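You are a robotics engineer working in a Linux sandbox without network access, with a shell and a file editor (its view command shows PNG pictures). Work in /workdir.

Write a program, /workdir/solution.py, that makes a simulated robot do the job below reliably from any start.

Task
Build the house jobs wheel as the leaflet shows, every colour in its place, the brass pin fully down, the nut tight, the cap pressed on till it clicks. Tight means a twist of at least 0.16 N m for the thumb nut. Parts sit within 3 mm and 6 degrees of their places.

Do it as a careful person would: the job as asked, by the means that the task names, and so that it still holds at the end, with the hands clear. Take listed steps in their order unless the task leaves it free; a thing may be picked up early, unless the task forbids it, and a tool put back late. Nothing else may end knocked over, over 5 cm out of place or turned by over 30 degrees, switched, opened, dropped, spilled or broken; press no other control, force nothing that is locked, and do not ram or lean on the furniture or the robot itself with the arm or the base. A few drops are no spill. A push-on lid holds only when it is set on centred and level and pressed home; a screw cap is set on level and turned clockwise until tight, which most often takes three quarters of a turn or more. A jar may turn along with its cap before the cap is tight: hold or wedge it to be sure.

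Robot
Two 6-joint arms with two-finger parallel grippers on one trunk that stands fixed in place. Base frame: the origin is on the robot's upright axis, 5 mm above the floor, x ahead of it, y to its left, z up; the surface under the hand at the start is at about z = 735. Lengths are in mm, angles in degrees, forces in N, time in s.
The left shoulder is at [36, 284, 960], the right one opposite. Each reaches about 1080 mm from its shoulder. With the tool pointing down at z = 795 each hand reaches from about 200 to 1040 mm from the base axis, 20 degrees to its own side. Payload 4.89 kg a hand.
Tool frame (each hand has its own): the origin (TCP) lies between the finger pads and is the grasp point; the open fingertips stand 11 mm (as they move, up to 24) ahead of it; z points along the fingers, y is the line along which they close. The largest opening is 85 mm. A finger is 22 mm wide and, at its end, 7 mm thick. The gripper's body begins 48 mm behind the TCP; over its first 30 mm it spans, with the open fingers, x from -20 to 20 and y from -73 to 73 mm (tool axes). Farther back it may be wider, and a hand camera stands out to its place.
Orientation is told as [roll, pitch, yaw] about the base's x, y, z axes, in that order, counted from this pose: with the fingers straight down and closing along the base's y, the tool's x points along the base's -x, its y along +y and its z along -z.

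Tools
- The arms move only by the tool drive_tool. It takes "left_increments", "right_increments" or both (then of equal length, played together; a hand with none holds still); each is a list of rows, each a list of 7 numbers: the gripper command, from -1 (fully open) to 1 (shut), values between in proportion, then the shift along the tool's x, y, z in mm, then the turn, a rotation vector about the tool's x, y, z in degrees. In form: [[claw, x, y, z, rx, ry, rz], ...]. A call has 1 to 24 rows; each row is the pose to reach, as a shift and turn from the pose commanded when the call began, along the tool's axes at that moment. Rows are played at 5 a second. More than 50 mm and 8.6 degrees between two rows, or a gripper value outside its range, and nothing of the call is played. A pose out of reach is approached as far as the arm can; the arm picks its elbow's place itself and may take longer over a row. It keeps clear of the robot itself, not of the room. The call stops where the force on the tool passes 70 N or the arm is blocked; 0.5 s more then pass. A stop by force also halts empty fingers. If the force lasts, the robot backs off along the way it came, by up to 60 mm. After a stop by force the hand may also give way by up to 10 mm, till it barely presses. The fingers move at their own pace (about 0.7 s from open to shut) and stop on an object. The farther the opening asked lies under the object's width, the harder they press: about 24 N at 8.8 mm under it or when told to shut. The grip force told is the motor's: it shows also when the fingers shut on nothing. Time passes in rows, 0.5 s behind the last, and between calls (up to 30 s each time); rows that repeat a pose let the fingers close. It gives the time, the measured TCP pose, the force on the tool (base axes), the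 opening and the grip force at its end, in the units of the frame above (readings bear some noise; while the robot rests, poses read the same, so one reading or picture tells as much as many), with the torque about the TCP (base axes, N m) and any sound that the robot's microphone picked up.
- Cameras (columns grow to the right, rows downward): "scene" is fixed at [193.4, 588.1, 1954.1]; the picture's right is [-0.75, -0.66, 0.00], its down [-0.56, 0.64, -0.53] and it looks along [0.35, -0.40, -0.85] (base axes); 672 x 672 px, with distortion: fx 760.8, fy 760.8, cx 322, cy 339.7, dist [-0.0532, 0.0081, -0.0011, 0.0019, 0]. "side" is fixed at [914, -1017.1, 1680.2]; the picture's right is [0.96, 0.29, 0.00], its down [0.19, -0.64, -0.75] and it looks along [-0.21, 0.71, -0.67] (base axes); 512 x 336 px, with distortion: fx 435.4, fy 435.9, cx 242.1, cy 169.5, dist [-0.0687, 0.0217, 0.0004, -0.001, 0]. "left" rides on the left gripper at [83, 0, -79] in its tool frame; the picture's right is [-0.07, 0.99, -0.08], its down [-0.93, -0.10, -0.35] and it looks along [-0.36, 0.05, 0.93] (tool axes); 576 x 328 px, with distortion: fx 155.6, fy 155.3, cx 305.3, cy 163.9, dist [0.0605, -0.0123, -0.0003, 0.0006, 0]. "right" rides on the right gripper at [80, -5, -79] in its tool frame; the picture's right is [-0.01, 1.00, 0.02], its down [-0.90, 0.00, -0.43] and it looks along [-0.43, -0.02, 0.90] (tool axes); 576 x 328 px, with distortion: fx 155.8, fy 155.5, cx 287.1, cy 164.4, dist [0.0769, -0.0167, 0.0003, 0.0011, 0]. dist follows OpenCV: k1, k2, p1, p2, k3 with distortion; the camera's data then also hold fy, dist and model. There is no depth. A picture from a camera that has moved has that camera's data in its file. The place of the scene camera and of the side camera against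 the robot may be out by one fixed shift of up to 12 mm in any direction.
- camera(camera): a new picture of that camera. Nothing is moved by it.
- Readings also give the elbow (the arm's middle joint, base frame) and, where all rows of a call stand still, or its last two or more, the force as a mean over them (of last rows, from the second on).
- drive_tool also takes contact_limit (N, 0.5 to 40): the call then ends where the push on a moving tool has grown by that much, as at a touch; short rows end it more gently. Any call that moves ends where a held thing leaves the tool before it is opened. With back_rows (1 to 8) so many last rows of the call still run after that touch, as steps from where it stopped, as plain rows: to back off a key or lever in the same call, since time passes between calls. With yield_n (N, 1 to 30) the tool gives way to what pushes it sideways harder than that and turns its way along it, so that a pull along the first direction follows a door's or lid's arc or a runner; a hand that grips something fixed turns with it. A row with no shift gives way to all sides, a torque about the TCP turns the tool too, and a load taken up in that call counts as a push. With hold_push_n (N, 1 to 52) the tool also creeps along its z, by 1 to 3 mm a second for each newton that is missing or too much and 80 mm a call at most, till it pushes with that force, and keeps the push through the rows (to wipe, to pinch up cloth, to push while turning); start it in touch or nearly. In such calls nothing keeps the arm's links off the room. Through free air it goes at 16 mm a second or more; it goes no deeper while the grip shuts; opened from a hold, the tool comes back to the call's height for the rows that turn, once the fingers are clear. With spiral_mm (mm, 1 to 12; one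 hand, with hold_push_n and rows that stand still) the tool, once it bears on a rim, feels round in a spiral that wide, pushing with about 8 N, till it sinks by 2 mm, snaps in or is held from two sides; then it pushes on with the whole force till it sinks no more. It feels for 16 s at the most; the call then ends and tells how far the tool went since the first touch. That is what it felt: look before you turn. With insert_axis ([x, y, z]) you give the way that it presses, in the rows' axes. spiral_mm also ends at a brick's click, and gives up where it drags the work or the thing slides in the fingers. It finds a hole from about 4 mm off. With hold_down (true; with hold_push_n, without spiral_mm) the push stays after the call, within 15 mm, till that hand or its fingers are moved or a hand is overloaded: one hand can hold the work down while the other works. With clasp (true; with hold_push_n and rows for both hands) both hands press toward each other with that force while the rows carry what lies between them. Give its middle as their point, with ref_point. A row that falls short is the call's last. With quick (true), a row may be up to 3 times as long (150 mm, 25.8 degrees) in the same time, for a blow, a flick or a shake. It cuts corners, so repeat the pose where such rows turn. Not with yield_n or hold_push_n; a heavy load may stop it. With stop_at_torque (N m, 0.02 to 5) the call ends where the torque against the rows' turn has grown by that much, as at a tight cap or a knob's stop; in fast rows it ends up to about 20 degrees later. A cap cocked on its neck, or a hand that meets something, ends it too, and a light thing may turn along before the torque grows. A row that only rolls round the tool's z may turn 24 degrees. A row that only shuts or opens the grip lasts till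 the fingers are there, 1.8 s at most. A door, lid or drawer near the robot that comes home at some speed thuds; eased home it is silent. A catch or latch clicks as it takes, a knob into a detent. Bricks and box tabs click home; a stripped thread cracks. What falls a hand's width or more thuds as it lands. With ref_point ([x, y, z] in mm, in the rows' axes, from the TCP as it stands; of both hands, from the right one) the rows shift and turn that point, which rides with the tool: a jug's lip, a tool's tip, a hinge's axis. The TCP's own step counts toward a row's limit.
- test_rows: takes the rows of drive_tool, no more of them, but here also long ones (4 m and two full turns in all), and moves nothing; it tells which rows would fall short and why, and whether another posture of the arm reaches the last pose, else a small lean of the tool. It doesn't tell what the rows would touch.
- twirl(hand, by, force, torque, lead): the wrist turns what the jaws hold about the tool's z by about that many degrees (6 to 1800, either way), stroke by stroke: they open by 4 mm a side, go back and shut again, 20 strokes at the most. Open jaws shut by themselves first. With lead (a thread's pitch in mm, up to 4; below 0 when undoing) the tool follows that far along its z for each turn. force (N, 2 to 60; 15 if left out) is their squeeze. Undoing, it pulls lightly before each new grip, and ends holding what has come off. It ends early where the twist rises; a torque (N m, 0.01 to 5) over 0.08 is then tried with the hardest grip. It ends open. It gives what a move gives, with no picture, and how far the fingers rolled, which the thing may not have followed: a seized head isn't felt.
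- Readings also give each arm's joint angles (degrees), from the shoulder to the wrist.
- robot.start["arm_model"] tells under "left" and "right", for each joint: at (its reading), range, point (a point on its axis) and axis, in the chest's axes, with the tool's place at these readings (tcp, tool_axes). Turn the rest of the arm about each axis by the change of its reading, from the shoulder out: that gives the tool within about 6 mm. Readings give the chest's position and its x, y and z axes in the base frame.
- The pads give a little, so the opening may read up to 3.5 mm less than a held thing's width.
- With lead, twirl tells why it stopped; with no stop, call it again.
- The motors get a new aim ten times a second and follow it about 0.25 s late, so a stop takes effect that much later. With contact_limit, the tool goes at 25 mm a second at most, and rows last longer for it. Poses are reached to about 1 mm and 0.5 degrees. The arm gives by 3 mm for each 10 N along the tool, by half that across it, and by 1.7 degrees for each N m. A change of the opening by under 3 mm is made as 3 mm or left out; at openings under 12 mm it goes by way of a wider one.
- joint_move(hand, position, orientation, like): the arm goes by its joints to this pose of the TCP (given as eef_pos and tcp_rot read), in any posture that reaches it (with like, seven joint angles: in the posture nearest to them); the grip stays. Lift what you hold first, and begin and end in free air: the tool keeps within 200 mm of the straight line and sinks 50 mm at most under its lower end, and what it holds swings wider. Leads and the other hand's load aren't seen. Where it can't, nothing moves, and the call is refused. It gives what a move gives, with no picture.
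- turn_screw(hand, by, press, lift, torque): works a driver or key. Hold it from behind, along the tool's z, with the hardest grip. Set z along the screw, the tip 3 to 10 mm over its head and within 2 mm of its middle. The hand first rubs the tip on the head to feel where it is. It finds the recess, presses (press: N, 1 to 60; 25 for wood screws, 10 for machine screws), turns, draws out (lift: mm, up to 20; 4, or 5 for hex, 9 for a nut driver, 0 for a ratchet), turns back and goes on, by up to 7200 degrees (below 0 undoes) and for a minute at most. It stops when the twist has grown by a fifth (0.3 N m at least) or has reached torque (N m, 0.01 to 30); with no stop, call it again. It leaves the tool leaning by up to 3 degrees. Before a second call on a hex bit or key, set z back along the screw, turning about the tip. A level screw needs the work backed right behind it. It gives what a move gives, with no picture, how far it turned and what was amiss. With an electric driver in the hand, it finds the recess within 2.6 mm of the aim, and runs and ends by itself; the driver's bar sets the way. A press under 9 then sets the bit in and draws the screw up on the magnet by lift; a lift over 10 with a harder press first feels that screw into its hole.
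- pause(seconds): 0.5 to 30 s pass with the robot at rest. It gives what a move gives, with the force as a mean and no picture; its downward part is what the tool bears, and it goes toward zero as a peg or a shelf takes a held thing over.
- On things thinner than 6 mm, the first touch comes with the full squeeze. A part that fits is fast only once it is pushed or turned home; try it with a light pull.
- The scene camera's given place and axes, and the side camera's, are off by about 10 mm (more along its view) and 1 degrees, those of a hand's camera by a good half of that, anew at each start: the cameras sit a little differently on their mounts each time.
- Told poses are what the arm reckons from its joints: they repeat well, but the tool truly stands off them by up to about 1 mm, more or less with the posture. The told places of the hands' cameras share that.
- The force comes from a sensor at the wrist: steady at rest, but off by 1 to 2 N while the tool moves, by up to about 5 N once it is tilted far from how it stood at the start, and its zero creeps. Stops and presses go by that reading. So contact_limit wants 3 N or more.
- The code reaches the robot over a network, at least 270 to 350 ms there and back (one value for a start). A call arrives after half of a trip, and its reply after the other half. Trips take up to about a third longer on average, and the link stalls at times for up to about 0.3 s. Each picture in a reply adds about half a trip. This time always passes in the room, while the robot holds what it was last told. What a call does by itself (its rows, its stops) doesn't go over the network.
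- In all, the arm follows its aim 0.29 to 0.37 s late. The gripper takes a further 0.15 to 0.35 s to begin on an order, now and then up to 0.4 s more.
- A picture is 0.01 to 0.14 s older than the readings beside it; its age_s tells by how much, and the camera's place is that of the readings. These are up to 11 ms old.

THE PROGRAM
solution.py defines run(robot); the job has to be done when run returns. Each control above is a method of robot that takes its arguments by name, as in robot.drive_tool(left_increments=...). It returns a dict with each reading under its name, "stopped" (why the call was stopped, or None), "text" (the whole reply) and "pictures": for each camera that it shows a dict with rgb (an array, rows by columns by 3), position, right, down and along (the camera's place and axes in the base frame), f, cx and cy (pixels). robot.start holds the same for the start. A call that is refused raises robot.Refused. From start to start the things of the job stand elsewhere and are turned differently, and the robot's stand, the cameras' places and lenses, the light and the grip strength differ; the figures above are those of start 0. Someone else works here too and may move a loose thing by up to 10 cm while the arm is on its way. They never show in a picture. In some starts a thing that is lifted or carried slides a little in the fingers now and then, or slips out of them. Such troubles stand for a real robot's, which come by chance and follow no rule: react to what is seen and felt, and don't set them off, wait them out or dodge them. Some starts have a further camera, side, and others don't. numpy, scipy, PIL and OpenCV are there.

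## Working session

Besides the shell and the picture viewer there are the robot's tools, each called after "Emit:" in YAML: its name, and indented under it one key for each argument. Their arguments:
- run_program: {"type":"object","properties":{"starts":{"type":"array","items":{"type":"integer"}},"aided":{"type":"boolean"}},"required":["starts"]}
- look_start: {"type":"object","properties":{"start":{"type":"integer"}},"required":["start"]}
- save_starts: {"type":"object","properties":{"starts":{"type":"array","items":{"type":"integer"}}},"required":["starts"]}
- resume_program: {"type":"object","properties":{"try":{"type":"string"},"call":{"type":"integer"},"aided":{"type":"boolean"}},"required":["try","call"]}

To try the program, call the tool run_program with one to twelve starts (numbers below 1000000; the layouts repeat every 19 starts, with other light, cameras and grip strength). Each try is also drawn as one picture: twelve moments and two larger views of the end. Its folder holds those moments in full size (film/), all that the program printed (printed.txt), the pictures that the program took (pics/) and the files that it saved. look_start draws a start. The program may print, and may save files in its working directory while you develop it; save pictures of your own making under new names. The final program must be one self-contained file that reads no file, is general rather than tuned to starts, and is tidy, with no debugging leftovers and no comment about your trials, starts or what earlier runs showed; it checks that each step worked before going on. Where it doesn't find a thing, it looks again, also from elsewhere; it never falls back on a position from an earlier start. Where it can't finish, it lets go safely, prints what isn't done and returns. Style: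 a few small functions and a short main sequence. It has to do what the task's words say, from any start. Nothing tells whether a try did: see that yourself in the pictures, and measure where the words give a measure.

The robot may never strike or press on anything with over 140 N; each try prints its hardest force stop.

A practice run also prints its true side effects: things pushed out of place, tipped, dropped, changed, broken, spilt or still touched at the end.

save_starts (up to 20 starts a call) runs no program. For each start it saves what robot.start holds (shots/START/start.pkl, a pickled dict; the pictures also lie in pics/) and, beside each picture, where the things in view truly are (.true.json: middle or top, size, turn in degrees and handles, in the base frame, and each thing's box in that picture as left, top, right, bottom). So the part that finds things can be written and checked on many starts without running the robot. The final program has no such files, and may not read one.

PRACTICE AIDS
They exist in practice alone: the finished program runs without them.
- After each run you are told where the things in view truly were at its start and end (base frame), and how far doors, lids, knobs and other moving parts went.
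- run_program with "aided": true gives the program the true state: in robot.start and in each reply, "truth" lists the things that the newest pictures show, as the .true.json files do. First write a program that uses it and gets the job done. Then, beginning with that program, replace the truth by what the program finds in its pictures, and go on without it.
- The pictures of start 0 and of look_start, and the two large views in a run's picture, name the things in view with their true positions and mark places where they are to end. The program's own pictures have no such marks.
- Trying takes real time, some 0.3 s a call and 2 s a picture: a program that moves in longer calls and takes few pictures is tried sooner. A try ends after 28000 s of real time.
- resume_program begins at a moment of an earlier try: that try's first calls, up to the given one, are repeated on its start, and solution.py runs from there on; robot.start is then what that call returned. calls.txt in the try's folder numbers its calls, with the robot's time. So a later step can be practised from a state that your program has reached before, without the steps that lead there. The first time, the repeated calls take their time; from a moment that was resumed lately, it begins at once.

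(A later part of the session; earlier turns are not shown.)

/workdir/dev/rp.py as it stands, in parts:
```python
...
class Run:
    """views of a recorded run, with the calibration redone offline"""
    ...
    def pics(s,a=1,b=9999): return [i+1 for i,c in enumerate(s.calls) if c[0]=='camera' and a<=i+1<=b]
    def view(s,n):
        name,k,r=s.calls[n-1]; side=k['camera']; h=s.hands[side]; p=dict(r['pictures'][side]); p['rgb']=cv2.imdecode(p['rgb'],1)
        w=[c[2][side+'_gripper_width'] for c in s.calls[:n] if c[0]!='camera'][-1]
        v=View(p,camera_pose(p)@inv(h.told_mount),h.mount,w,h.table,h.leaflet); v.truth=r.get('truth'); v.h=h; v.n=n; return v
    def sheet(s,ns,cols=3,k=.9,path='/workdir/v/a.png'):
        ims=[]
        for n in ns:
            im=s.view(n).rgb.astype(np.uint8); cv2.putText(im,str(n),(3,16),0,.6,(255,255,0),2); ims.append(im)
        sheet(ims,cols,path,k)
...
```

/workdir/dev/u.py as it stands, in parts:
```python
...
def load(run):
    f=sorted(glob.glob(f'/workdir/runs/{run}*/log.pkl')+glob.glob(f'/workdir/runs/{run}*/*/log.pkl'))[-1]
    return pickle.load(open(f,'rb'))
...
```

```bash
cd /workdir/dev; sed -n 680,1000p sol.py; cat tail.py; cat rp.py; cat ed.py; cat u.py; cat sm.py
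```

```text
                 for shift, yaw, pitch in product((0, -50, 50), (0, -30, 30), range(0, -41, -10))]
        costs = [hand.cost(pose, opening, np.empty((0, 3)), hand.table + 50) + abs(apply(inv(pose), point)[Y] + aside) / 2
                 for pose in poses]
        hand.go(poses[np.argmin(costs)] if min(costs) < np.inf else hand.safe(poses[0]))
        views.append(hand.look())
    return views


def find_part(bench, name, tried):
    """Finds a loose part and looks at it from above: its shape, its pose and the pictures."""
    part = PARTS[name]
    for shift in (0, 40, -40):
        for hand in sorted(bench.hands, key=lambda h: h is not bench.hand):
            if shift or not hand.views:
                survey(bench.use(hand), shift)
        levels = (0, 12, 22, 31) if tried or shift else (0,)
        barred = [(bench.hand.board @ seat)[:3, 3] for other, seat in bench.built.items() if 'plate' not in other]
        barred += [spot for spot in tried if np.sum(norm(tried - spot, axis=1) < 5) > 2 and not shift]
        for _ in range(3):
            score, guess, _ = max((best_match(hand, hand.views, part, [690, 270 * hand.sign, 0], (440, 490), levels, barred)
                                   for hand in bench.hands), key=lambda match: match[0])
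            for _ in range(2 if score > .25 else 0):
                views, spot = look_over(bench, guess[:3, 3], part.width * bench.hand.scale + SLACK), guess[:3, 3]
                near, guess, shape = best_match(bench.hand, views, part, spot, 180, levels, barred)
                pose, share = locate(views, shape, guess, bench.hand.table) if near > .3 else (guess, 0)
                log('seek', name, score, spot, near, pose[:3, 3], share, [s is shape for s in part.shapes].index(True))
                if share < .6:
                    barred.append(spot)
                    break
                if norm(pose[:2, 3] - spot[:2]) < 30:
                    tried.append(pose[:3, 3])
                    return shape, pose, views
    raise Trouble(f'the {name} was not found')


def see_board(hand, yaw, load=None):
    """Looks at the board with the hand at this yaw, past the points of its load, and notes where the board now is."""
    for height in (TRAVEL - 10, TRAVEL + 30, TRAVEL + 80):
        back = np.clip(175 * hand.scale - (height + 85) * np.tan(hand.rear), 80, 155)
        hand.go(hand.safe(frame(hand.board[:3, 3], yaw) @ frame([80 - back, 0, height])))
        view = hand.look()
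        if load is not None:
            view.hide(apply(view.hand, load))
        board, share = refine([view], BOARD, hand.board)
        log('board', share, difference(hand.board, board)[[X, Y, YAW]])
        if share > .8:
            hand.board = board
            return view
        score, wood = search([view], WOOD, grid(hand.board[:3, 3], 320, WOOD.step), hand.scale)
        if score > .1:
            wood = max((wood @ turn for turn in turns(90)), key=lambda pose: pose[:3, X] @ hand.board[:3, X])
            hand.board = refine([view], BOARD, wood, doubt=2)[0]
    raise Trouble('the board was lost from sight')


def sits(bench, name, seat):
    """Whether the part that was just let go is seen on its seat, and all the way down."""
    hand, shape = bench.hand, PARTS[name].shapes[0]
    hand.follow([raised(hand.aim, 55)])
    views = [hand.look(), see_board(hand, heading(hand.aim))]
    pose, _ = align(views[1], shape, hand.board @ seat)
    pose, share = refine(views, shape, pose, [Z, ROLL] if 'plate' in name else [Z], 0)
    error, rim = inv(hand.board @ seat) @ pose, shell(shape, 0)[0]
    log('sits', share, difference(frame(), error)[[X, Y, YAW]], apply(error, rim)[:, Z].max(), apply(error, rim)[:, Z].min())
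    check('part', hand.board @ seat)
    return share > .4 and norm(error[:2, 3]) < 3 and abs(apply(error, rim)[:, Z]).max() < 4.5


# ---------------------------------------------------------------- handling

def grasp(part, shape, hold, pitch, scale):
    """The hand's pose, in a part's frame, that takes it with the lowest fingertip corner at the shape's height."""
    off_centre = np.clip(pitch / 2, -7, 7)
    height = shape.low * scale + (11 - abs(off_centre)) * abs(np.sin(np.radians(pitch)))
    return hold @ scaling(1 / scale) @ frame(height * UP, 0, pitch) @ frame([-off_centre, 0, tip(part.width * scale)])


def plan(bench, part, shape, pose, things, seats):
    """The grasp to take a part with, and the one of the seats to put it on, that leave the hand the most room."""
    hand, opening = bench.hand, part.width * bench.hand.scale + SLACK
    things = np.r_[things, bench.assembly(pose[Z, 3] + shape.low)]
    built = bench.assembly((hand.board @ seats[0])[Z, 3] + part.shapes[0].low + 1)
    pitches = (0, *range(-35, 36, 10)) if shape is part.shapes[0] else range(-60, 61, 5)
    grasps = [(grasp(part, shape, hold, pitch, hand.scale), norm(hold[:2, 3]) / 4) for hold in shape.holds for pitch in pitches]
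    options = [(hand.cost(pose @ grip, opening, things, pose[Z, 3]) + extra, grip) for grip, extra in grasps]
    least, choice, floor = np.inf, None, hand.table + 23 * (beside(frame(), seats[0][:3, 3]) < 0)
    for cost, grip in sorted(options, key=lambda option: option[0]):
        for seat in seats if cost < least else []:
            total = cost + hand.cost(hand.board @ seat @ inv(shape.upright) @ grip, opening, built, floor)
            if total < least:
                least, choice = total, (grip, seat)
    log('plan', least, min(o[0] for o in options), choice and (heading(pose @ choice[0]), np.degrees(np.arcsin(-unit(choice[0][:3, X])[Z])), heading(choice[1])))
    return choice


def pick(hand, part, shape, pose, views, grip, bumps):
    """Looks at the part once more from close by and takes it: its pose in the hand's frame."""
    hand.go(raised(pose @ grip, 58 - shape.low))
    pose, share = locate([*views, hand.look()], shape, pose, hand.table)
    if share < .5:
        raise Trouble('the part has moved')
    check('part', pose @ shape.upright)
    hand.follow([raised(pose @ grip, 46 - shape.low)])
    hand.slide(pose @ grip, 4)
    if hand.pose[Z, 3] > (pose @ grip)[Z, 3] + 2.5:
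        bumps.extend(apply(hand.pose, [[0, side * (hand.width / 2 + 4), 5 - tip(hand.width)] for side in (1, -1)]))
        raise Trouble('the fingers met something')
    hand.grip(0)
    held = inv(hand.pose) @ pose
    held[Y, 3] = inv(grip)[Y, 3]
    return held


def holds(hand, part):
    return abs(hand.width + 1 - part.width * hand.scale) < 3


def check_grip(hand, part):
    if not holds(hand, part):
        raise Trouble('the part is not in the hand')


def sink(hand, height, pace, force, short=2.5):
    """Lowers the held part to a height, feeling for the way in where it catches, and tells whether it got there."""
    hand.lower(height, pace)
    if hand.pose[Z, 3] > height + short:
        hand.push(force, 10)
    if hand.pose[Z, 3] > height + short:
        hand.push(max(10, force), 2, spiral_mm=3)
    log('sink', hand.pose[Z, 3] - height)
    return hand.pose[Z, 3] < height + short + 1


def wheel_play(bench, view):
    """How the wheel stands shifted and turned on the board."""
    board = bench.hand.board
    for name, seat in bench.built.items():
        if seat[Z, 3] + PARTS[name].height > 20 and name != 'wheel':
            view.hide(apply(board @ seat, shell(PARTS[name].shapes[0], 3).reshape(-1, 3)))
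    wheel, share = align(view, PARTS['wheel'].shapes[0], board @ SEATS['wheel'])
    log('wheel', share, difference(board @ SEATS['wheel'], wheel)[[X, Y, YAW]])
    return inv(board) @ wheel @ inv(SEATS['wheel']) if share > .6 else frame()


def put(bench, name, shape, held, seat):
    """Carries the part to the board and slips it on to its seat."""
    hand, part = bench.hand, PARTS[name]
    seat, above = raised(seat, part.rest) @ inv(shape.upright), part.depth * hand.scale
    force, short = float(np.clip(part.force, 8, 18)), 8 if above > 15 and not part.force else 2.5
    for _ in range(2):
        check_grip(hand, part)
        view = see_board(hand, heading(hand.board @ seat @ inv(held)), apply(held, shell(shape, 3).reshape(-1, 3)))
        play = wheel_play(bench, view) if name == 'pin' or 'peg' in name else frame()
        hand.go(raised(hand.board @ play @ seat @ inv(held), above + 13))
        view = hand.look()
        check_grip(hand, part)
        if name != 'cap':  # the white cap doesn't show against the wheel
            held = in_hand(view, shape, held)
        check('held', hand.pose @ held @ shape.upright)
        goal = hand.board @ play @ seat @ inv(held)
        hand.follow([raised(goal, above + 7)])
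        if sink(hand, goal[Z, 3] + max(above - 8, 1), 2, force):
            if abs(heading(play)) > 1:
                hand.slide(frame(apply(hand.board @ frame(yaw=-heading(play)), (play @ seat)[:3, 3])
                                 - (hand.board @ play @ seat)[:3, 3]) @ hand.aim, 1.5, 8)
            if hand.pose[Z, 3] < goal[Z, 3] + .5 or sink(hand, goal[Z, 3] - 1, 3.5 if above > 15 else 2, force, short):
                log('home', hand.pose[:3, 3] - goal[:3, 3])
                return hand.grip(hand.width + SLACK)
    raise Trouble(f'the {name} would not go on')


def press(bench, name, seat):
    """Presses a part home with the shut fingertips, and tells whether it is down and, if it is the cap, has clicked."""
    hand, part = bench.use_over(seat), PARTS[name]
    top = apply(hand.board @ seat, part.height * UP)
    things = bench.assembly(top[Z] - 3)
    pose = min((frame(top + (tip(0) - 1.2) * UP, heading(hand.aim) + yaw) for yaw in range(0, 360, 30)),
               key=lambda option: hand.cost(option, 0, things, hand.table))
    hand.go(raised(pose, 60))
    hand.grip(0)
    hand.follow([raised(pose, part.rest + 8)])
    hand.lower(pose[Z, 3] - 5, 2)
    if hand.reply['stopped']:
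        hand.push(part.force, 12)
    if hand.pose[Z, 3] > pose[Z, 3] + 1:
        hand.push(52, 12)
    proud = hand.pose[Z, 3] - pose[Z, 3]
    log('pressed', proud, hand.clicked)
    hand.follow([raised(pose, 30)])
    return abs(proud) < 2.5 and (name != 'cap' or any(each.clicked for each in bench.hands))


def tighten(bench, name, seat):
    """Runs the nut down the post, stroke by stroke, and tells whether it came tight."""
    hand, part = bench.use_over(seat), PARTS[name]
    width, lead = part.width * hand.scale, 1.25 * hand.scale
    hand.opening, yaw = width + SLACK, 161 - hand.posture(frame(hand.board[:3, 3]))[1]
    see_board(hand, yaw - 30)
    pose = frame(apply(hand.board @ seat, (part.rest + 3.5) * UP) + tip(width) * UP, yaw)
    hand.go(raised(pose, 25))
    hand.slide(pose, 4)
    for _ in range(12):
        hand.grip(0)
        if not holds(hand, part):
            break
        for _ in range(2):
            stroke = [hand.aim @ frame(-lead * turn / 360 * UP, -turn) for turn in np.arange(1, 15) * 11.5]
            if not hand.drive(stroke, stop_at_torque=.25):
                break
        twist = abs(hand.reply[f'{hand.side}_torque'][Z])
        hand.grip(width + SLACK)
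        if twist > .22:
            log('tight', hand.pose[Z, 3] - pose[Z, 3], twist)
            return True
        hand.follow([frame(hand.aim[:3, 3], yaw)])
    hand.grip(width + SLACK)
    return False


def set_down(bench, pose):
    """If the fingers are still shut, puts what they hold on the table and opens them."""
    hand = bench.hand
    if hand.opening == 0:
        try:
            hand.grip(0)
            if hand.width > 4:
                hand.go(raised(pose, 20))
                hand.lower(pose[Z, 3], 3)
        finally:
            hand.grip(hand.width + SLACK)
            bench.left.views, bench.right.views = [], []


def carry(bench, name, seat, found, bumps):
    """Takes a part to its seat. If no grasp serves for that, lays it down handier and tells that it isn't there yet."""
    hand, part, (shape, pose, views) = bench.hand, PARTS[name], found
    things = clutter(views, shape, pose, hand.table)
    things = np.vstack([things[beside(hand.board, things) > 3], *bumps])
    choice = direct = plan(bench, part, shape, pose, things, [seat @ turn for turn in part.turns])
    spare = frame([*bench.homes.setdefault(name, pose[:2, 3]), hand.table], heading(pose)) @ scaling(hand.scale)
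    if not direct and len(part.shapes) > 1:
        beds = [inv(hand.board) @ frame([*bench.homes[f'{colour} plate'], hand.table], yaw) @ scaling(hand.scale)
                for colour in PLATES for yaw in (150, 180, 210)]
        choice = plan(bench, part, shape, pose, things, [bed @ part.shapes[1].upright for bed in beds])
    if not choice:
        raise Trouble(f'the {name} lies out of reach')
    grip, seat = choice
    try:
        held = pick(hand, part, shape, pose, views, grip, bumps)
        for view in bench.left.views + bench.right.views:
            view.hide(apply(pose, shell(shape, 0).reshape(-1, 3)))
        if direct:
            put(bench, name, shape, held, seat)
    finally:
        set_down(bench, (spare if direct else hand.board @ seat @ inv(shape.upright)) @ grip)
    return bool(direct)


def fit_part(bench, name, seat):
    """Finds a part, puts it on its seat in the board's frame and makes sure that it sits there."""
    finish, bumps, tried = tighten if name == 'nut' else press if PARTS[name].force else sits, [], []
    for _ in range(10):
        log('=====', name)
        found = find_part(bench, name, tried)
        try:
            placed = carry(bench, name, seat, found, bumps)
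        except Trouble as trouble:
            log('TROUBLE', trouble)
            continue
        if placed and finish(bench, name, seat):
            bench.built[name] = seat
            return
        bench.hand.views = []
    raise Trouble(f'the {name} could not be fitted')


def steps(plates, pegs):
    """The parts in the leaflet's order, each with its seat in the board's frame."""
    return {**{f'{colour} plate': turn @ frame(MID) for colour, turn in zip(plates, turns(90))}, **SEATS,
            **{f'{colour} peg': turn @ frame([56, 0, 5]) for colour, turn in zip(pegs, turns(90))}}


def run(robot):
    bench = Bench(robot)
    try:
        hand = bench.use(bench.right)
        plates, pegs = read_leaflet(hand, find_board(hand))
        survey(hand)
        bench.left.leaflet = hand.leaflet
        find_board(bench.use(bench.left))
        for name, seat in steps(plates, pegs).items():
            fit_part(bench, name, seat)
    except (Trouble, robot.Refused) as trouble:
        print(f'Not done: {", ".join(name for name in PARTS if name not in bench.built)} ({trouble}).')
        bench.hand.grip(min(85, bench.hand.width + SLACK))
    bench.hand.park()


def log(*words):
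    pass


def check(*words):
    pass


# ======== debugging wrapper
import pickle as _pickle, time as _time, traceback as _tb
np.set_printoptions(precision=2, suppress=True, linewidth=200)
_run, _S = run, dict(truth=[], name='', clock=0, n=0)
_LOG = []
_NAME = {'teal plate': 'dishes plate', 'black plate': 'bins plate', 'orange plate': 'hob plate', 'purple plate': 'alarms plate', 'spacer': 'spacer', 'wheel': 'rota wheel', 'pin': 'stop pin', 'washer': 'washer', 'nut': 'thumb nut', 'cap': 'end cap'}
def _fmt(w):
    if isinstance(w, (float, np.floating)): return '%.2f' % w
    if isinstance(w, tuple): return '(' + ' '.join(map(_fmt, w)) + ')'
    return str(w)
def log(*words):
    if words[0] == '=====': _S['name'] = words[1]
    _LOG.append('%4d %5.0f ' % (_S['n'], _S['clock']) + ' '.join(map(_fmt, words)))
def check(what, pose):
    c = apply(pose, dict(cap=15, peg=34).get(_S["name"].split()[-1], PARTS[_S["name"]].height) / 2 * UP + [-10.3 * ('plate' in _S['name']), 0, 0])
    T = [t for t in _S['truth'] if t['name'] == _NAME.get(_S['name'], 'room peg')]
    if T:
        t = min(T, key=lambda t: norm(t['centre'] - c)); log('  truth-' + what, t['centre'] - c, t['centre'], 'yaw', t['yaw'], 'tilt', t['tilt'])
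class _Robot:
    def __init__(s, robot):
        s.r, s.start, s.Refused, s.calls = robot, robot.start, robot.Refused, []
    def __getattr__(s, name):
        def call(**k):
            side = 'left' if 'left_increments' in k or k.get('hand') == 'left' else 'right'
            r = getattr(s.r, name)(**k); _S['n'] += 1
            keep = dict(r)
            if name == 'camera':
                _S['truth'] = r.get('truth') or []
                keep['pictures'] = {c: {**p, 'rgb': cv2.imencode('.png', p['rgb'])[1]} for c, p in r['pictures'].items()}
            else:
                _S['clock'] = r['clock']
                ex = [l for l in r['text'].split('\n') if not l.startswith(('left', 'right', 'chest', 'clock'))]
                if ex or 'hold_push_n' in k:
                    log('    >', side[0], *[f'{a[:6]}={b}' for a, b in k.items() if 'incr' not in a and 'axis' not in a], r[side + '_eef_pos'], 'F', r[side + '_ft_force'], 'Tz', r[side + '_torque'][2], 'w', r[side + '_gripper_width'], ' | '.join(x.split(';')[0] for x in ex).replace("the force on the tool changed by as much as was asked", 'CONTACT').replace(f' ({side} hand)', '').replace(f'the {side} tool went since the first touch', 'went')[:150])
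            s.calls.append((name, k, keep)); return r
        return call
def run(robot):
    t0 = _time.time(); w = _Robot(robot)
    try: _run(w)
    except Exception: print(_tb.format_exc()[-900:])
    _pickle.dump((robot.start, w.calls), open('calls.pkl', 'wb')); open('log.txt', 'w').write('\n'.join(_LOG) + '\n')
    print('real', round(_time.time() - t0), 'clock', _S['clock'], 'troubles', sum('TROUBLE' in l for l in _LOG), 'drops', sum('left the tool' in l and '>' in l for l in _LOG), 'spirals', sum('spiral' in l for l in _LOG), 'snap', sum('snap' in l for l in _LOG))
import sys,pickle,importlib.util,numpy as np,cv2,glob,time,re
np.set_printoptions(precision=2,suppress=True,linewidth=170)
import sol
from sol import *
from u import sheet
class Run:
    """views of a recorded run, with the calibration redone offline"""
    def __init__(s,name):
        s.dir=glob.glob('/workdir/runs/'+name)[0]; s.start,s.calls=pickle.load(open(s.dir+'/calls.pkl','rb')); s.log=open(s.dir+'/log.txt').read().split('\n')
        s.hands={d:Hand(s,d) for d in('left','right')}; num=lambda l:[float(x) for x in re.findall(r'-?\d+\.?\d*',l)]
        for l in s.log:
            if ' calibrated ' in l:
                x=num(l); h=s.hands[s.calls[int(x[0])-1][1]['camera']]
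                if x[3]>.8: h.board=frame(x[4:7],x[7])@nudge([100*x[8]-100],[SCALE]); h.mount=h.told_mount@nudge(x[9:15]); h.table=x[6]-14*x[8]
            if ' leaflet 0' in l:
                x=num(l)[-6:]
                for h in s.hands.values(): h.leaflet=frame(x[:3],x[3])@nudge([x[4]/4.4-100],[SCALE])
    def pics(s,a=1,b=9999): return [i+1 for i,c in enumerate(s.calls) if c[0]=='camera' and a<=i+1<=b]
    def view(s,n):
        name,k,r=s.calls[n-1]; side=k['camera']; h=s.hands[side]; p=dict(r['pictures'][side]); p['rgb']=cv2.imdecode(p['rgb'],1)
        w=[c[2][side+'_gripper_width'] for c in s.calls[:n] if c[0]!='camera'][-1]
        v=View(p,camera_pose(p)@inv(h.told_mount),h.mount,w,h.table,h.leaflet); v.truth=r.get('truth'); v.h=h; v.n=n; return v
    def sheet(s,ns,cols=3,k=.9,path='/workdir/v/a.png'):
        ims=[]
        for n in ns:
            im=s.view(n).rgb.astype(np.uint8); cv2.putText(im,str(n),(3,16),0,.6,(255,255,0),2); ims.append(im)
        sheet(ims,cols,path,k)
def show(v,seg,half=None,size=220,text=''):
    uv=v.project(seg); c=(uv.min((0,1))+uv.max((0,1)))/2; half=half or np.ptp(uv,axis=(0,1)).max()*.75+4
    s=size/2/half; g=(np.arange(size)-size/2)/s
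    im=np.nan_to_num(v.pixels(np.stack(np.meshgrid(g,g),-1)+c)).clip(0,255).astype(np.uint8)
    for m,ok in zip((uv.mean(1)-c)*s+size/2,v.sees(seg.mean(1))): cv2.circle(im,tuple(np.round(m).astype(int).tolist()),1,(255,0,255) if ok else (0,120,255),-1)
    cv2.putText(im,text,(3,14),0,.42,(255,255,0),1); return im
def overlay(v,shape,pose,reach=2,text=''):
    im=v.rgb.copy(); im[v.clear==0]*=.6; im=im.astype(np.uint8)
    seg=silhouette(shape.outline,pose,v.eye); mid=v.project(seg).mean(1); seen=v.sees(seg.mean(1))
    for m in mid[seen]: cv2.circle(im,tuple(np.round(m).astype(int).tolist()),2,(255,0,0),-1)
    for m in v.edges(shape,pose,reach)[1]: cv2.circle(im,tuple(np.round(m).astype(int).tolist()),1,(0,255,0),-1)
    cv2.putText(im,text,(3,16),0,.6,(255,255,0),2); return im
def zoom(v,shape,pose,reach=2,text='',size=220,half=None):
    seg=silhouette(shape.outline,pose,v.eye); uv=v.project(seg); c=(uv.min((0,1))+uv.max((0,1)))/2; half=half or np.ptp(uv,axis=(0,1)).max()*.75+4
    im=show(v,seg,half,size,text); s=size/2/half
    for m in (v.edges(shape,pose,reach)[1]-c)*s+size/2: cv2.circle(im,tuple(np.round(m).astype(int).tolist()),1,(0,255,0),-1)
    return im
def nums(l): return [float(a) for a in re.findall(r'-?\d+\.?\d*',l)]
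class Ed:
    def __init__(s,f='/workdir/dev/sol.py'): s.f=f; s.s=open(f).read()
    def r(s,a,b):
        assert s.s.count(a)==1,(s.s.count(a),a); s.s=s.s.replace(a,b)
    def span(s,a,b,new):
        assert s.s.count(a)==1,(s.s.count(a),a); i=s.s.index(a); j=s.s.index(b,i+1); s.s=s.s[:i]+new+s.s[j:]
    def w(s): open(s.f,'w').write(s.s)
import pickle, cv2, numpy as np, glob
def load(run):
    f=sorted(glob.glob(f'/workdir/runs/{run}*/log.pkl')+glob.glob(f'/workdir/runs/{run}*/*/log.pkl'))[-1]
    return pickle.load(open(f,'rb'))
def sheet(ims, cols, path='/workdir/v/a.png', k=1, rgb=True):
    ims=[cv2.resize(np.ascontiguousarray(i),None,fx=k,fy=k,interpolation=cv2.INTER_CUBIC if k>1 else cv2.INTER_AREA) if k!=1 else i for i in ims]
    ims=[np.dstack([i]*3) if i.ndim==2 else i for i in ims]
    h=max(i.shape[0] for i in ims); w=max(i.shape[1] for i in ims)
    rows=(len(ims)+cols-1)//cols
    S=np.zeros((rows*h,cols*w,3),np.uint8)
    for n,i in enumerate(ims):
        S[n//cols*h:n//cols*h+i.shape[0], n%cols*w:n%cols*w+i.shape[1]]=np.clip(i,0,255)
    cv2.imwrite(path,S[:,:,::-1] if rgb else S)
def proj(p,X):
    X=np.asarray(X,float); A=np.array([p['right'],p['down'],p['along']]); c=(X-p['position'])@A.T
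    x,y=c[...,0]/c[...,2],c[...,1]/c[...,2]; k1,k2,p1,p2,_=p['dist']; r=x*x+y*y; g=1+k1*r+k2*r*r
    return np.stack([p['cx']+p['f']*(x*g+2*p1*x*y+p2*(r+2*x*x)), p['cy']+p['fy']*(y*g+p1*(r+2*y*y)+2*p2*x*y)],-1)
def facing(p,X,half=25,k=6):
    X=np.array(X,float); d=X-p['position']; d/=np.linalg.norm(d); u=np.cross(d,[0,0,1]); u/=np.linalg.norm(u); v=np.cross(d,u)
    g=np.arange(-half*k,half*k)/k
    P=X+g[None,:,None]*u+g[:,None,None]*v
    m=proj(p,P).astype(np.float32)
    im=cv2.remap(p['rgb'],m,None,cv2.INTER_CUBIC)
    cv2.putText(im,'%d'%np.degrees(np.arcsin(-d[2])),(3,14),0,.5,(255,255,0),1)
    return im
# sm.py runglob : calls per part, and odd lines
import sys,glob,re
from rp import nums
for d in sorted(glob.glob('/workdir/runs/'+sys.argv[1])):
    L=[re.sub(' +',' ',l).strip() for l in open(d+'/log.txt') if l.strip()]
    H=[(int(l.split()[0]),l.split('===== ')[1]) for l in L if '=====' in l]+[(int(L[-1].split()[0]),'')]
    print('##',d.split('/')[-1],H[0][0],*[f'{a[1][:3]}{b[0]-a[0]}' for a,b in zip(H,H[1:])],'| pressed',*[l.split()[3] for l in L if ' pressed ' in l])
    name=''
    for l in L:
        x=nums(l)
        if '=====' in l: name=l.split('===== ')[1]
        odd=('TROUBLE' in l or 'spiral' in l or 'pop' in l or (' seek ' in l and (x[6]<.5 or x[10]<.75 or x[11])) or (' board ' in l and x[2]<.85) or (' sits ' in l and (x[2]<.55 or abs(x[3]+1j*x[4])>2 or max(x[6],-x[7])>2.5))
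            or (' wheel ' in l and re.search(r'\d wheel \d',l) and x[2]<.8) or (' calibrated ' in l and x[3]<.9) or (' leaflet ' in l and (x[2]<.4 or x[-1]<.9)) or (' drawing ' in l and x[6]>.8) or (' tight ' in l and x[2]>-4))
        if odd: print('  ',name[:8],l.replace('; the commanded pose is now the measured one','').replace('it sank and bears again, or is held from two sides','SANK').replace('stopped in ','')[:150])
```

```bash
cd /workdir; ls shots | head -80 | tr '\n' ' '; ls runs | tr '\n' ' '; cat > dev/t40.py <<'E'
import pickle,glob,numpy as np
np.set_printoptions(precision=2,suppress=True,linewidth=170)
rows=[]
for f in glob.glob('/workdir/shots/*/start.pkl'):
    s=pickle.load(open(f,'rb')); n=int(f.split('/')[-2])
    rows.append((n,s))
for f in glob.glob('/workdir/runs/016*/calls.pkl'):
    s=pickle.load(open(f,'rb'))[0]; n=int(f.split('/')[-2].split('start')[1]); rows.append((n,s))
for n,s in sorted(rows,key=lambda r:r[0]):
    out=[]
    for c in ('left','right'):
        im=s['pictures'][c]['rgb']; h,w=im.shape[:2]
        p=im[h//4:h*2//3].reshape(-1,3)
        out.append(f"{w}x{h} f{s['pictures'][c]['f']:.0f} med {np.median(p,0)} clip {(p.min(1)>=250).mean():.2f} {(p.max(1)>=254).mean():.2f}")
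    print(n,*out,sep=' | ')
E
cd dev; python3 t40.py
```

```text
0 1 10 11 12 13 14 15 16 17 18 19 2 20 21 22 23 24 25 26 27 28 29 3 30 31 32 33 34 35 36 37 4 5 53 6 7 8 9 003_start0 004_start0 005_start0 006_start1 006_start13 006_start2 007_start1 007_start7 008_start11 008_start14 008_start21 008_start22 008_start23 008_start25 008_start27 008_start28 008_start29 008_start31 008_start34 008_start5 009_start0 009_start21 009_start23 010_start0 010_start2 010_start4 010_start5 010_start6 010_start9 011_start0 011_start2 011_start21 011_start4 011_start5 011_start9 012_start9 013_start1 013_start11 013_start15 013_start3 013_start5 013_start6 013_start7 013_start8 014_start1 014_start10 014_start11 014_start16 014_start17 014_start5 014_start6 014_start8 015_start11 015_start12 015_start14 015_start18 015_start2 015_start4 015_start5 015_start9 016_start38 016_start41 016_start43 016_start45 016_start46 016_start48 016_start51 016_start54 016_start55 016_start72 0 | 576x328 f156 med [150. 146. 148.] clip 0.01 0.10 | 576x328 f156 med [153. 147. 136.] clip 0.00 0.18
1 | 576x328 f130 med [128. 126. 113.] clip 0.00 0.00 | 576x328 f162 med [154. 157. 157.] clip 0.01 0.02
2 | 576x328 f144 med [142. 137. 136.] clip 0.00 0.04 | 576x328 f165 med [138. 138. 139.] clip 0.02 0.10
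3 | 576x328 f183 med [106. 106.  97.] clip 0.00 0.00 | 576x328 f146 med [106. 102.  90.] clip 0.00 0.00
4 | 576x328 f142 med [145. 139. 151.] clip 0.00 0.00 | 576x328 f147 med [155. 143. 139.] clip 0.00 0.02
5 | 576x328 f118 med [111. 109. 101.] clip 0.00 0.00 | 576x328 f152 med [117. 117. 107.] clip 0.00 0.01
6 | 576x328 f133 med [137. 138. 125.] clip 0.00 0.00 | 576x328 f137 med [177. 156. 155.] clip 0.00 0.09
7 | 576x328 f209 med [115. 112. 122.] clip 0.00 0.00 | 576x328 f152 med [134. 123. 123.] clip 0.00 0.00
8 | 576x328 f179 med [187. 188. 167.] clip 0.00 0.11 | 576x328 f179 med [159. 160. 150.] clip 0.00 0.11
9 | 576x328 f208 med [145. 134. 109.] clip 0.00 0.00 | 576x328 f187 med [124. 115. 113.] clip 0.00 0.00
10 | 576x328 f130 med [150. 159. 148.] clip 0.00 0.00 | 576x328 f196 med [130. 142. 151.] clip 0.00 0.00
11 | 576x328 f229 med [145. 149. 146.] clip 0.00 0.00 | 576x328 f180 med [137. 139. 141.] clip 0.01 0.00
12 | 576x328 f205 med [163. 158. 160.] clip 0.00 0.07 | 576x328 f152 med [160. 155. 157.] clip 0.00 0.12
13 | 576x328 f134 med [106. 114. 104.] clip 0.00 0.00 | 576x328 f181 med [112. 110. 101.] clip 0.00 0.00
14 | 576x328 f123 med [172. 175. 175.] clip 0.02 0.11 | 576x328 f205 med [139. 132. 133.] clip 0.00 0.00
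15 | 576x328 f154 med [150. 158. 162.] clip 0.00 0.00 | 576x328 f157 med [109. 109. 122.] clip 0.00 0.00
16 | 576x328 f167 med [152. 153. 140.] clip 0.00 0.14 | 576x328 f182 med [172. 163. 159.] clip 0.01 0.11
17 | 576x328 f148 med [117. 113. 101.] clip 0.00 0.00 | 576x328 f185 med [111. 116. 113.] clip 0.00 0.00
18 | 576x328 f134 med [124. 129. 120.] clip 0.00 0.00 | 576x328 f177 med [127. 116. 106.] clip 0.00 0.02
19 | 576x328 f208 med [100. 104. 106.] clip 0.00 0.00 | 576x328 f205 med [118. 118. 111.] clip 0.00 0.00
20 | 576x328 f161 med [124. 125. 132.] clip 0.00 0.00 | 576x328 f183 med [115. 115. 123.] clip 0.00 0.00
21 | 576x328 f206 med [108. 120. 123.] clip 0.00 0.00 | 576x328 f177 med [106. 107. 108.] clip 0.00 0.00
22 | 576x328 f136 med [112. 111. 114.] clip 0.00 0.00 | 576x328 f178 med [115. 116. 104.] clip 0.00 0.00
23 | 576x328 f218 med [122. 126. 121.] clip 0.00 0.06 | 576x328 f196 med [122. 115. 113.] clip 0.00 0.12
24 | 576x328 f170 med [139. 135. 139.] clip 0.03 0.14 | 576x328 f126 med [124. 116. 105.] clip 0.00 0.00
25 | 576x328 f139 med [127. 127. 121.] clip 0.00 0.00 | 576x328 f213 med [179. 168. 155.] clip 0.00 0.12
26 | 576x328 f150 med [114. 110. 108.] clip 0.00 0.00 | 576x328 f164 med [109. 100.  94.] clip 0.00 0.00
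27 | 576x328 f190 med [141. 151. 137.] clip 0.00 0.00 | 576x328 f189 med [130. 130. 108.] clip 0.00 0.00
28 | 576x328 f146 med [142. 136. 127.] clip 0.00 0.01 | 576x328 f206 med [129. 134. 122.] clip 0.00 0.00
29 | 576x328 f210 med [133. 135. 115.] clip 0.00 0.21 | 576x328 f134 med [159. 151. 135.] clip 0.00 0.05
30 | 576x328 f172 med [136. 126. 135.] clip 0.00 0.03 | 576x328 f135 med [141. 123. 111.] clip 0.00 0.16
31 | 576x328 f181 med [148. 136. 128.] clip 0.00 0.00 | 576x328 f195 med [160. 155. 145.] clip 0.00 0.06
32 | 576x328 f201 med [147. 148. 156.] clip 0.00 0.00 | 576x328 f148 med [148. 150. 154.] clip 0.00 0.00
33 | 576x328 f191 med [117. 119. 129.] clip 0.00 0.00 | 576x328 f218 med [128. 125. 120.] clip 0.00 0.00
34 | 576x328 f213 med [104. 114. 114.] clip 0.00 0.00 | 576x328 f128 med [106.  97.  95.] clip 0.00 0.00
35 | 576x328 f190 med [108. 119. 131.] clip 0.00 0.00 | 576x328 f138 med [169. 176. 179.] clip 0.01 0.05
36 | 576x328 f202 med [138. 140. 128.] clip 0.00 0.00 | 576x328 f185 med [142. 147. 137.] clip 0.00 0.00
37 | 576x328 f122 med [144. 159. 158.] clip 0.00 0.01 | 576x328 f183 med [126. 132. 145.] clip 0.00 0.00
38 | 576x328 f148 med [170. 154. 142.] clip 0.00 0.00 | 576x328 f199 med [185. 176. 185.] clip 0.00 0.03
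41 | 576x328 f121 med [147. 146. 142.] clip 0.00 0.00 | 576x328 f196 med [173. 184. 166.] clip 0.00 0.12
43 | 576x328 f206 med [125. 121. 119.] clip 0.00 0.00 | 576x328 f141 med [107. 116. 120.] clip 0.00 0.00
45 | 576x328 f219 med [145. 140. 139.] clip 0.00 0.03 | 576x328 f136 med [124. 123. 114.] clip 0.00 0.00
46 | 576x328 f117 med [190. 192. 176.] clip 0.00 0.00 | 576x328 f220 med [192. 190. 175.] clip 0.02 0.16
48 | 576x328 f111 med [138. 151. 148.] clip 0.00 0.00 | 576x328 f137 med [149. 142. 136.] clip 0.00 0.04
51 | 576x328 f164 med [124. 132. 136.] clip 0.00 0.00 | 576x328 f167 med [132. 133. 139.] clip 0.00 0.00
53 | 576x328 f180 med [115. 116. 112.] clip 0.00 0.00 | 576x328 f223 med [124. 125. 121.] clip 0.00 0.00
54 | 576x328 f175 med [153. 138. 134.] clip 0.02 0.16 | 576x328 f191 med [146. 146. 139.] clip 0.02 0.03
55 | 576x328 f229 med [123. 121. 123.] clip 0.00 0.13 | 576x328 f192 med [191. 183. 172.] clip 0.03 0.26
72 | 576x328 f211 med [154. 139. 144.] clip 0.00 0.01 | 576x328 f203 med [165. 158. 157.] clip 0.01 0.08
```

```bash
cd /workdir/dev; cat > t41.py <<'E'
from rp import *
r=Run('016_start55'); print(r.pics())
ims=[r.start['pictures']['left']['rgb'],r.start['pictures']['right']['rgb']]+[r.view(n).rgb.astype(np.uint8) for n in r.pics()[:2]]
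r=Run('016_start46'); ims+=[r.start['pictures']['left']['rgb'],r.view(r.pics()[0]).rgb.astype(np.uint8)]
sheet(ims,2,k=1.3)
E
python3 t41.py
```

```text
[3, 5, 7, 9, 11]
```

View /workdir/v/a.png

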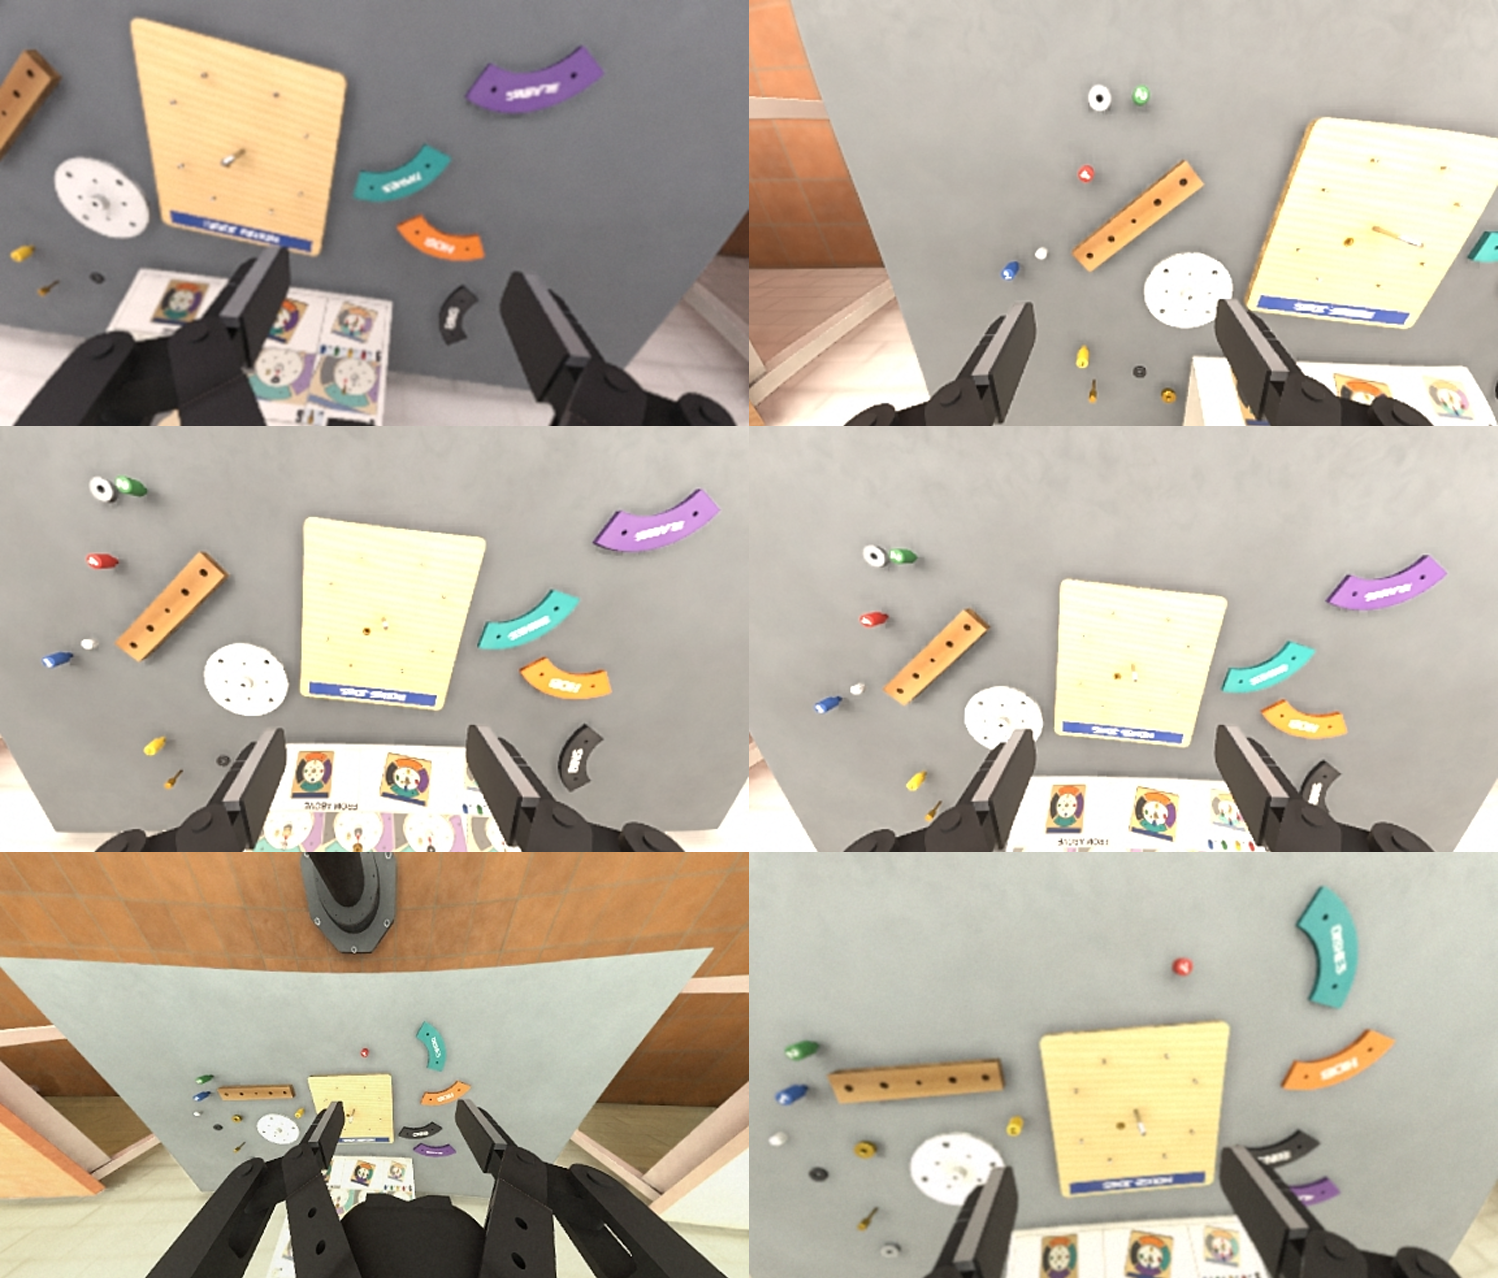

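```bash
cd /workdir/dev; cat t30.py; for d in ../runs/01[0-6]*; do [ -f $d/log.txt ] && awk -v d=$(basename $d) '/=====/{n=$4" "$5} /left the tool/&&/>/{print d, n, $1, $5,$6,$7} /not in the hand/{print d, n, "NOTINHAND"}' $d/log.txt; done
```

```text
from rp import *
import collections
cnt=collections.Counter()
for d in sorted(glob.glob('/workdir/runs/'+sys.argv[1])):
    out=[]
    for l in open(d+'/log.txt'):
        if '=====' in l: name=l.split('===== ')[1].strip(); z0=None
        if 'truth-part' in l and z0 is None: z0=np.array(nums(l)[2:5])
        if 'truth-held' in l and z0 is not None:
            x=nums(l); e=np.array(x[2:5])-z0; cnt[name.split()[-1]]+=1
            if e[2]<-1.8 or norm(e[:2])>2.5 or x[-1]>2: out.append(f'{name}@{int(x[0])} {e.round(1)} t{x[-1]:.0f}')
        if 'left the tool' in l and '>' in l: out.append('DROP '+name+'@'+l.split()[0])
    if out: print(d.split('/')[-1],'; '.join(out))
print(cnt)
010_start2 purple plate 140 {} [498.3, 10.1,
010_start5 teal plate 107 {} [705.6, 328.6,
010_start5 teal plate 140 {} [693.3, 282.9,
010_start6 teal plate 92 {} [596.8, 43.6,
011_start2 washer  208 {} [665.3, -323.7,
011_start5 purple plate 71 {} [821.2, 342.0,
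011_start5 purple plate 83 {} [636.7, 33.5,
013_start1 green peg 373 [709.9, -78.4, 881.9]
013_start11 purple plate NOTINHAND
013_start11 orange plate 140 [564.8, 45.4, 796.4]
013_start11 orange plate 141 [564.8, 45.4, 796.5]
013_start11 orange plate 315 [549.0, 175.2, 914.7]
013_start11 orange plate NOTINHAND
013_start5 black plate 144 [609.6, 74.8, 877.4]
013_start6 orange plate 110 [649.5, 27.7, 880.8]
014_start1 wheel  176 [723.9, -106.5, 881.1]
014_start10 purple plate NOTINHAND
014_start10 purple plate NOTINHAND
014_start11 black plate 282 [733.1, 283.5, 882.3]
014_start11 black plate 308 [659.4, 152.0, 885.2]
014_start17 washer  NOTINHAND
014_start5 washer  277 [663.5, -216.2, 873.8]
014_start6 purple plate 83 [737.8, -21.6, 789.6]
014_start6 purple plate 109 [728.0, -20.6, 878.5]
014_start6 orange plate 178 [678.1, 178.6, 879.5]
014_start8 teal plate NOTINHAND
015_start12 orange plate 129 [775.4, 354.1, 871.2]
015_start14 spacer  NOTINHAND
015_start2 nut  NOTINHAND
016_start41 teal plate NOTINHAND
016_start54 orange plate 123 [781.8, 431.3, 872.8]
016_start54 black plate 186 [634.4, 344.2, 874.0]
```

```bash
cd /workdir/dev; cp sol.py sol_v4.py; grep -n "shades(" sol.py; grep -n -A12 "^def sits" sol_v3.py; grep -h " sits " ../runs/016*/log.txt | head -70 | sed 's/  */ /g'
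```

```text
259:    def shades(self, where):
284:        inside, outside = self.shades(middles - normals), self.shades(middles + normals)
311:            shades, seen = np.nan_to_num(view.shades(view.project(tops[near]))), view.sees(tops[near])
419:        return np.median(view.shades(view.project(apply(drawing, spots))), 1) @ CHROMA
437:        shades, seen = view.shades(where), view.sees(points) & view.sees(points + 12 * view.hand[:3, X])
729:def sits(bench, name, seat):
730-    """Whether the part is seen on its seat."""
731-    hand = bench.hand
732-    view = see_board(hand, heading(hand.aim))
733-    pose, share = align(view, PARTS[name].shapes[0], hand.board @ seat)
734-    log('sits', share, difference(hand.board @ seat, pose)[[X, Y, YAW]])
735-    check('part', hand.board @ seat)
736-    return share > .5 and norm(difference(hand.board @ seat, pose)[:2]) < 2.5
737-
738-
739-# ---------------------------------------------------------------- handling
740-
741-def grasp(part, shape, hold, pitch, scale):
 91 169 sits 0.92 [ 0.14 -0.62 0.04] -1.11 -1.43
 112 215 sits 0.93 [ 0.31 -0.69 0.02] -0.36 -0.78
 134 257 sits 0.93 [-0.91 0.29 -0.12] -0.13 -0.33
 155 300 sits 0.77 [ 0.13 -0.63 -0.21] -0.66 -1.17
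 177 344 sits 0.75 [0.91 0.97 0. ] -2.32 -2.32
 199 384 sits 0.98 [ 0.4 -0.33 -7.85] 0.21 0.21
 244 472 sits 0.88 [ 2.17 1.56 -0. ] -4.03 -4.03
 91 169 sits 0.81 [ 0.7 0.06 -0.08] -0.72 -1.50
 157 296 sits 0.78 [-0.26 0.04 0.07] 0.14 -1.66
 178 338 sits 0.82 [-0.41 -0.17 0.16] 1.45 -0.62
 199 381 sits 0.78 [0.15 0.06 0.13] -0.80 -1.70
 220 419 sits 0.81 [ 0.03 -0.69 0. ] 0.12 0.12
 243 463 sits 1.00 [0.02 0.2 0.04] 0.44 0.44
 288 558 sits 0.88 [ 2.08 0.7 -0. ] -4.25 -4.25
 95 202 sits 0.84 [-0.31 0.47 0.72] -0.02 -0.86
 116 244 sits 0.91 [ 0.56 -0. 0.22] -0.81 -1.67
 138 289 sits 0.91 [ 0.18 -0.07 0.07] 0.73 -0.47
 160 337 sits 0.88 [ 0.1 0.13 -0.1 ] -0.46 -1.00
 182 380 sits 0.81 [1.36 1.35 0. ] -5.37 -5.37
 218 444 sits 0.84 [0.5 1.23 0. ] -2.97 -2.97
 239 483 sits 1.00 [-0.21 0.47 0.17] -0.05 -0.05
 283 569 sits 0.88 [1.43 1.32 0. ] -3.57 -3.57
 92 175 sits 0.95 [ 0.13 -0.66 0.17] -0.27 -1.20
 123 240 sits 0.97 [-0.2 0.21 0.05] -0.50 -1.14
 144 279 sits 0.92 [0.04 0.49 0.18] 0.12 -0.39
 164 318 sits 0.92 [ 0.33 -0.13 0.11] -0.50 -0.63
 187 371 sits 0.72 [-0.34 0.55 0. ] -0.70 -0.70
 208 408 sits 0.99 [-0.26 0.1 -0.07] 0.39 0.39
 252 491 sits 0.88 [3.94 0.83 0. ] -7.50 -7.50
 100 198 sits 0.84 [0.17 0.86 0.05] -0.58 -0.59
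 121 236 sits 0.91 [-0.83 -0.52 -0.17] 0.43 -0.68
 143 281 sits 0.83 [-0.22 -0.57 0.17] 0.06 -0.12
 164 323 sits 0.82 [ 0.38 0.17 -0.06] -0.09 -0.67
 186 370 sits 0.66 [1.31 1.3 0. ] -2.33 -2.33
 207 407 sits 0.97 [ 0.07 -0.33 -2.82] 0.38 0.38
 252 493 sits 0.92 [3.21 1.7 0. ] -5.05 -5.05
 291 570 sits 0.88 [ 3.61 2.4 -0. ] -5.88 -5.88
 411 793 sits 0.88 [ 3.32 1.9 -0. ] -5.01 -5.01
 454 873 sits 0.88 [ 2.23 1.51 -0. ] -5.02 -5.02
 493 946 sits 0.88 [2.3 2.07 0. ] -5.23 -5.23
 540 1041 sits 0.88 [2.9 2.23 0. ] -5.35 -5.35
 665 1266 sits 0.88 [2.19 1.5 0. ] -4.54 -4.54
 101 185 sits 0.92 [ 0.06 -1.54 -0.78] -0.55 -0.79
 123 228 sits 0.94 [-0.27 -0.6 0.12] -0.37 -1.04
 144 265 sits 0.86 [-0.5 -0.26 -0.11] 0.44 -0.66
 165 306 sits 0.77 [-0.73 -0.59 0.27] 0.17 -0.70
 187 346 sits 0.78 [1.38 0.8 0. ] -3.97 -3.97
 210 388 sits 0.98 [ 0.38 0.74 -0.1 ] -0.05 -0.05
 257 482 sits 0.88 [ 2.42 1.16 -0. ] -3.62 -3.62
 91 170 sits 0.91 [0.16 0.43 0.05] -0.61 -1.59
 112 213 sits 0.88 [-0.52 -0.36 -0.45] -0.51 -1.20
 134 257 sits 0.90 [-0.33 -0.14 -0.05] 0.20 -1.31
 154 297 sits 0.79 [0.71 0.29 0.09] -1.33 -1.55
 176 341 sits 0.84 [4.12 1.97 0. ] -10.26 -10.26
 212 403 sits 0.72 [2.77 2.09 0. ] -6.83 -6.83
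 250 475 sits 0.78 [ 2.95 2.08 -0. ] -8.54 -8.54
 285 534 sits 0.78 [3.11 2.07 0. ] -7.80 -7.80
 361 668 sits 0.84 [ 0.26 -0.16 -0. ] -1.22 -1.22
 383 710 sits 0.98 [-0.09 -0.38 0.09] 0.04 0.04
 428 797 sits 0.92 [3.33 1.75 0. ] -5.12 -5.12
 92 182 sits 0.93 [ 0.49 -0.22 -0.05] -0.45 -1.13
 113 224 sits 0.90 [-0.04 0.18 0.03] -0.31 -0.95
 176 346 sits 0.86 [-0.11 -0.59 0.2 ] 0.74 -0.36
 239 474 sits 0.73 [-0.29 -0.39 0.53] -0.32 -0.97
 261 524 sits 0.69 [-0.41 -0.59 0. ] 0.42 0.42
 282 562 sits 0.99 [ 0.02 -0.15 0.06] -0.13 -0.13
 326 648 sits 0.92 [2.55 0.9 0. ] -3.40 -3.40
 91 175 sits 0.88 [ 0.22 -0.25 -0.11] -0.72 -0.79
 112 222 sits 0.92 [0.13 0.11 0.12] -0.54 -0.81
 133 264 sits 0.91 [-0.09 -0.79 0.29] 0.80 -0.30
```

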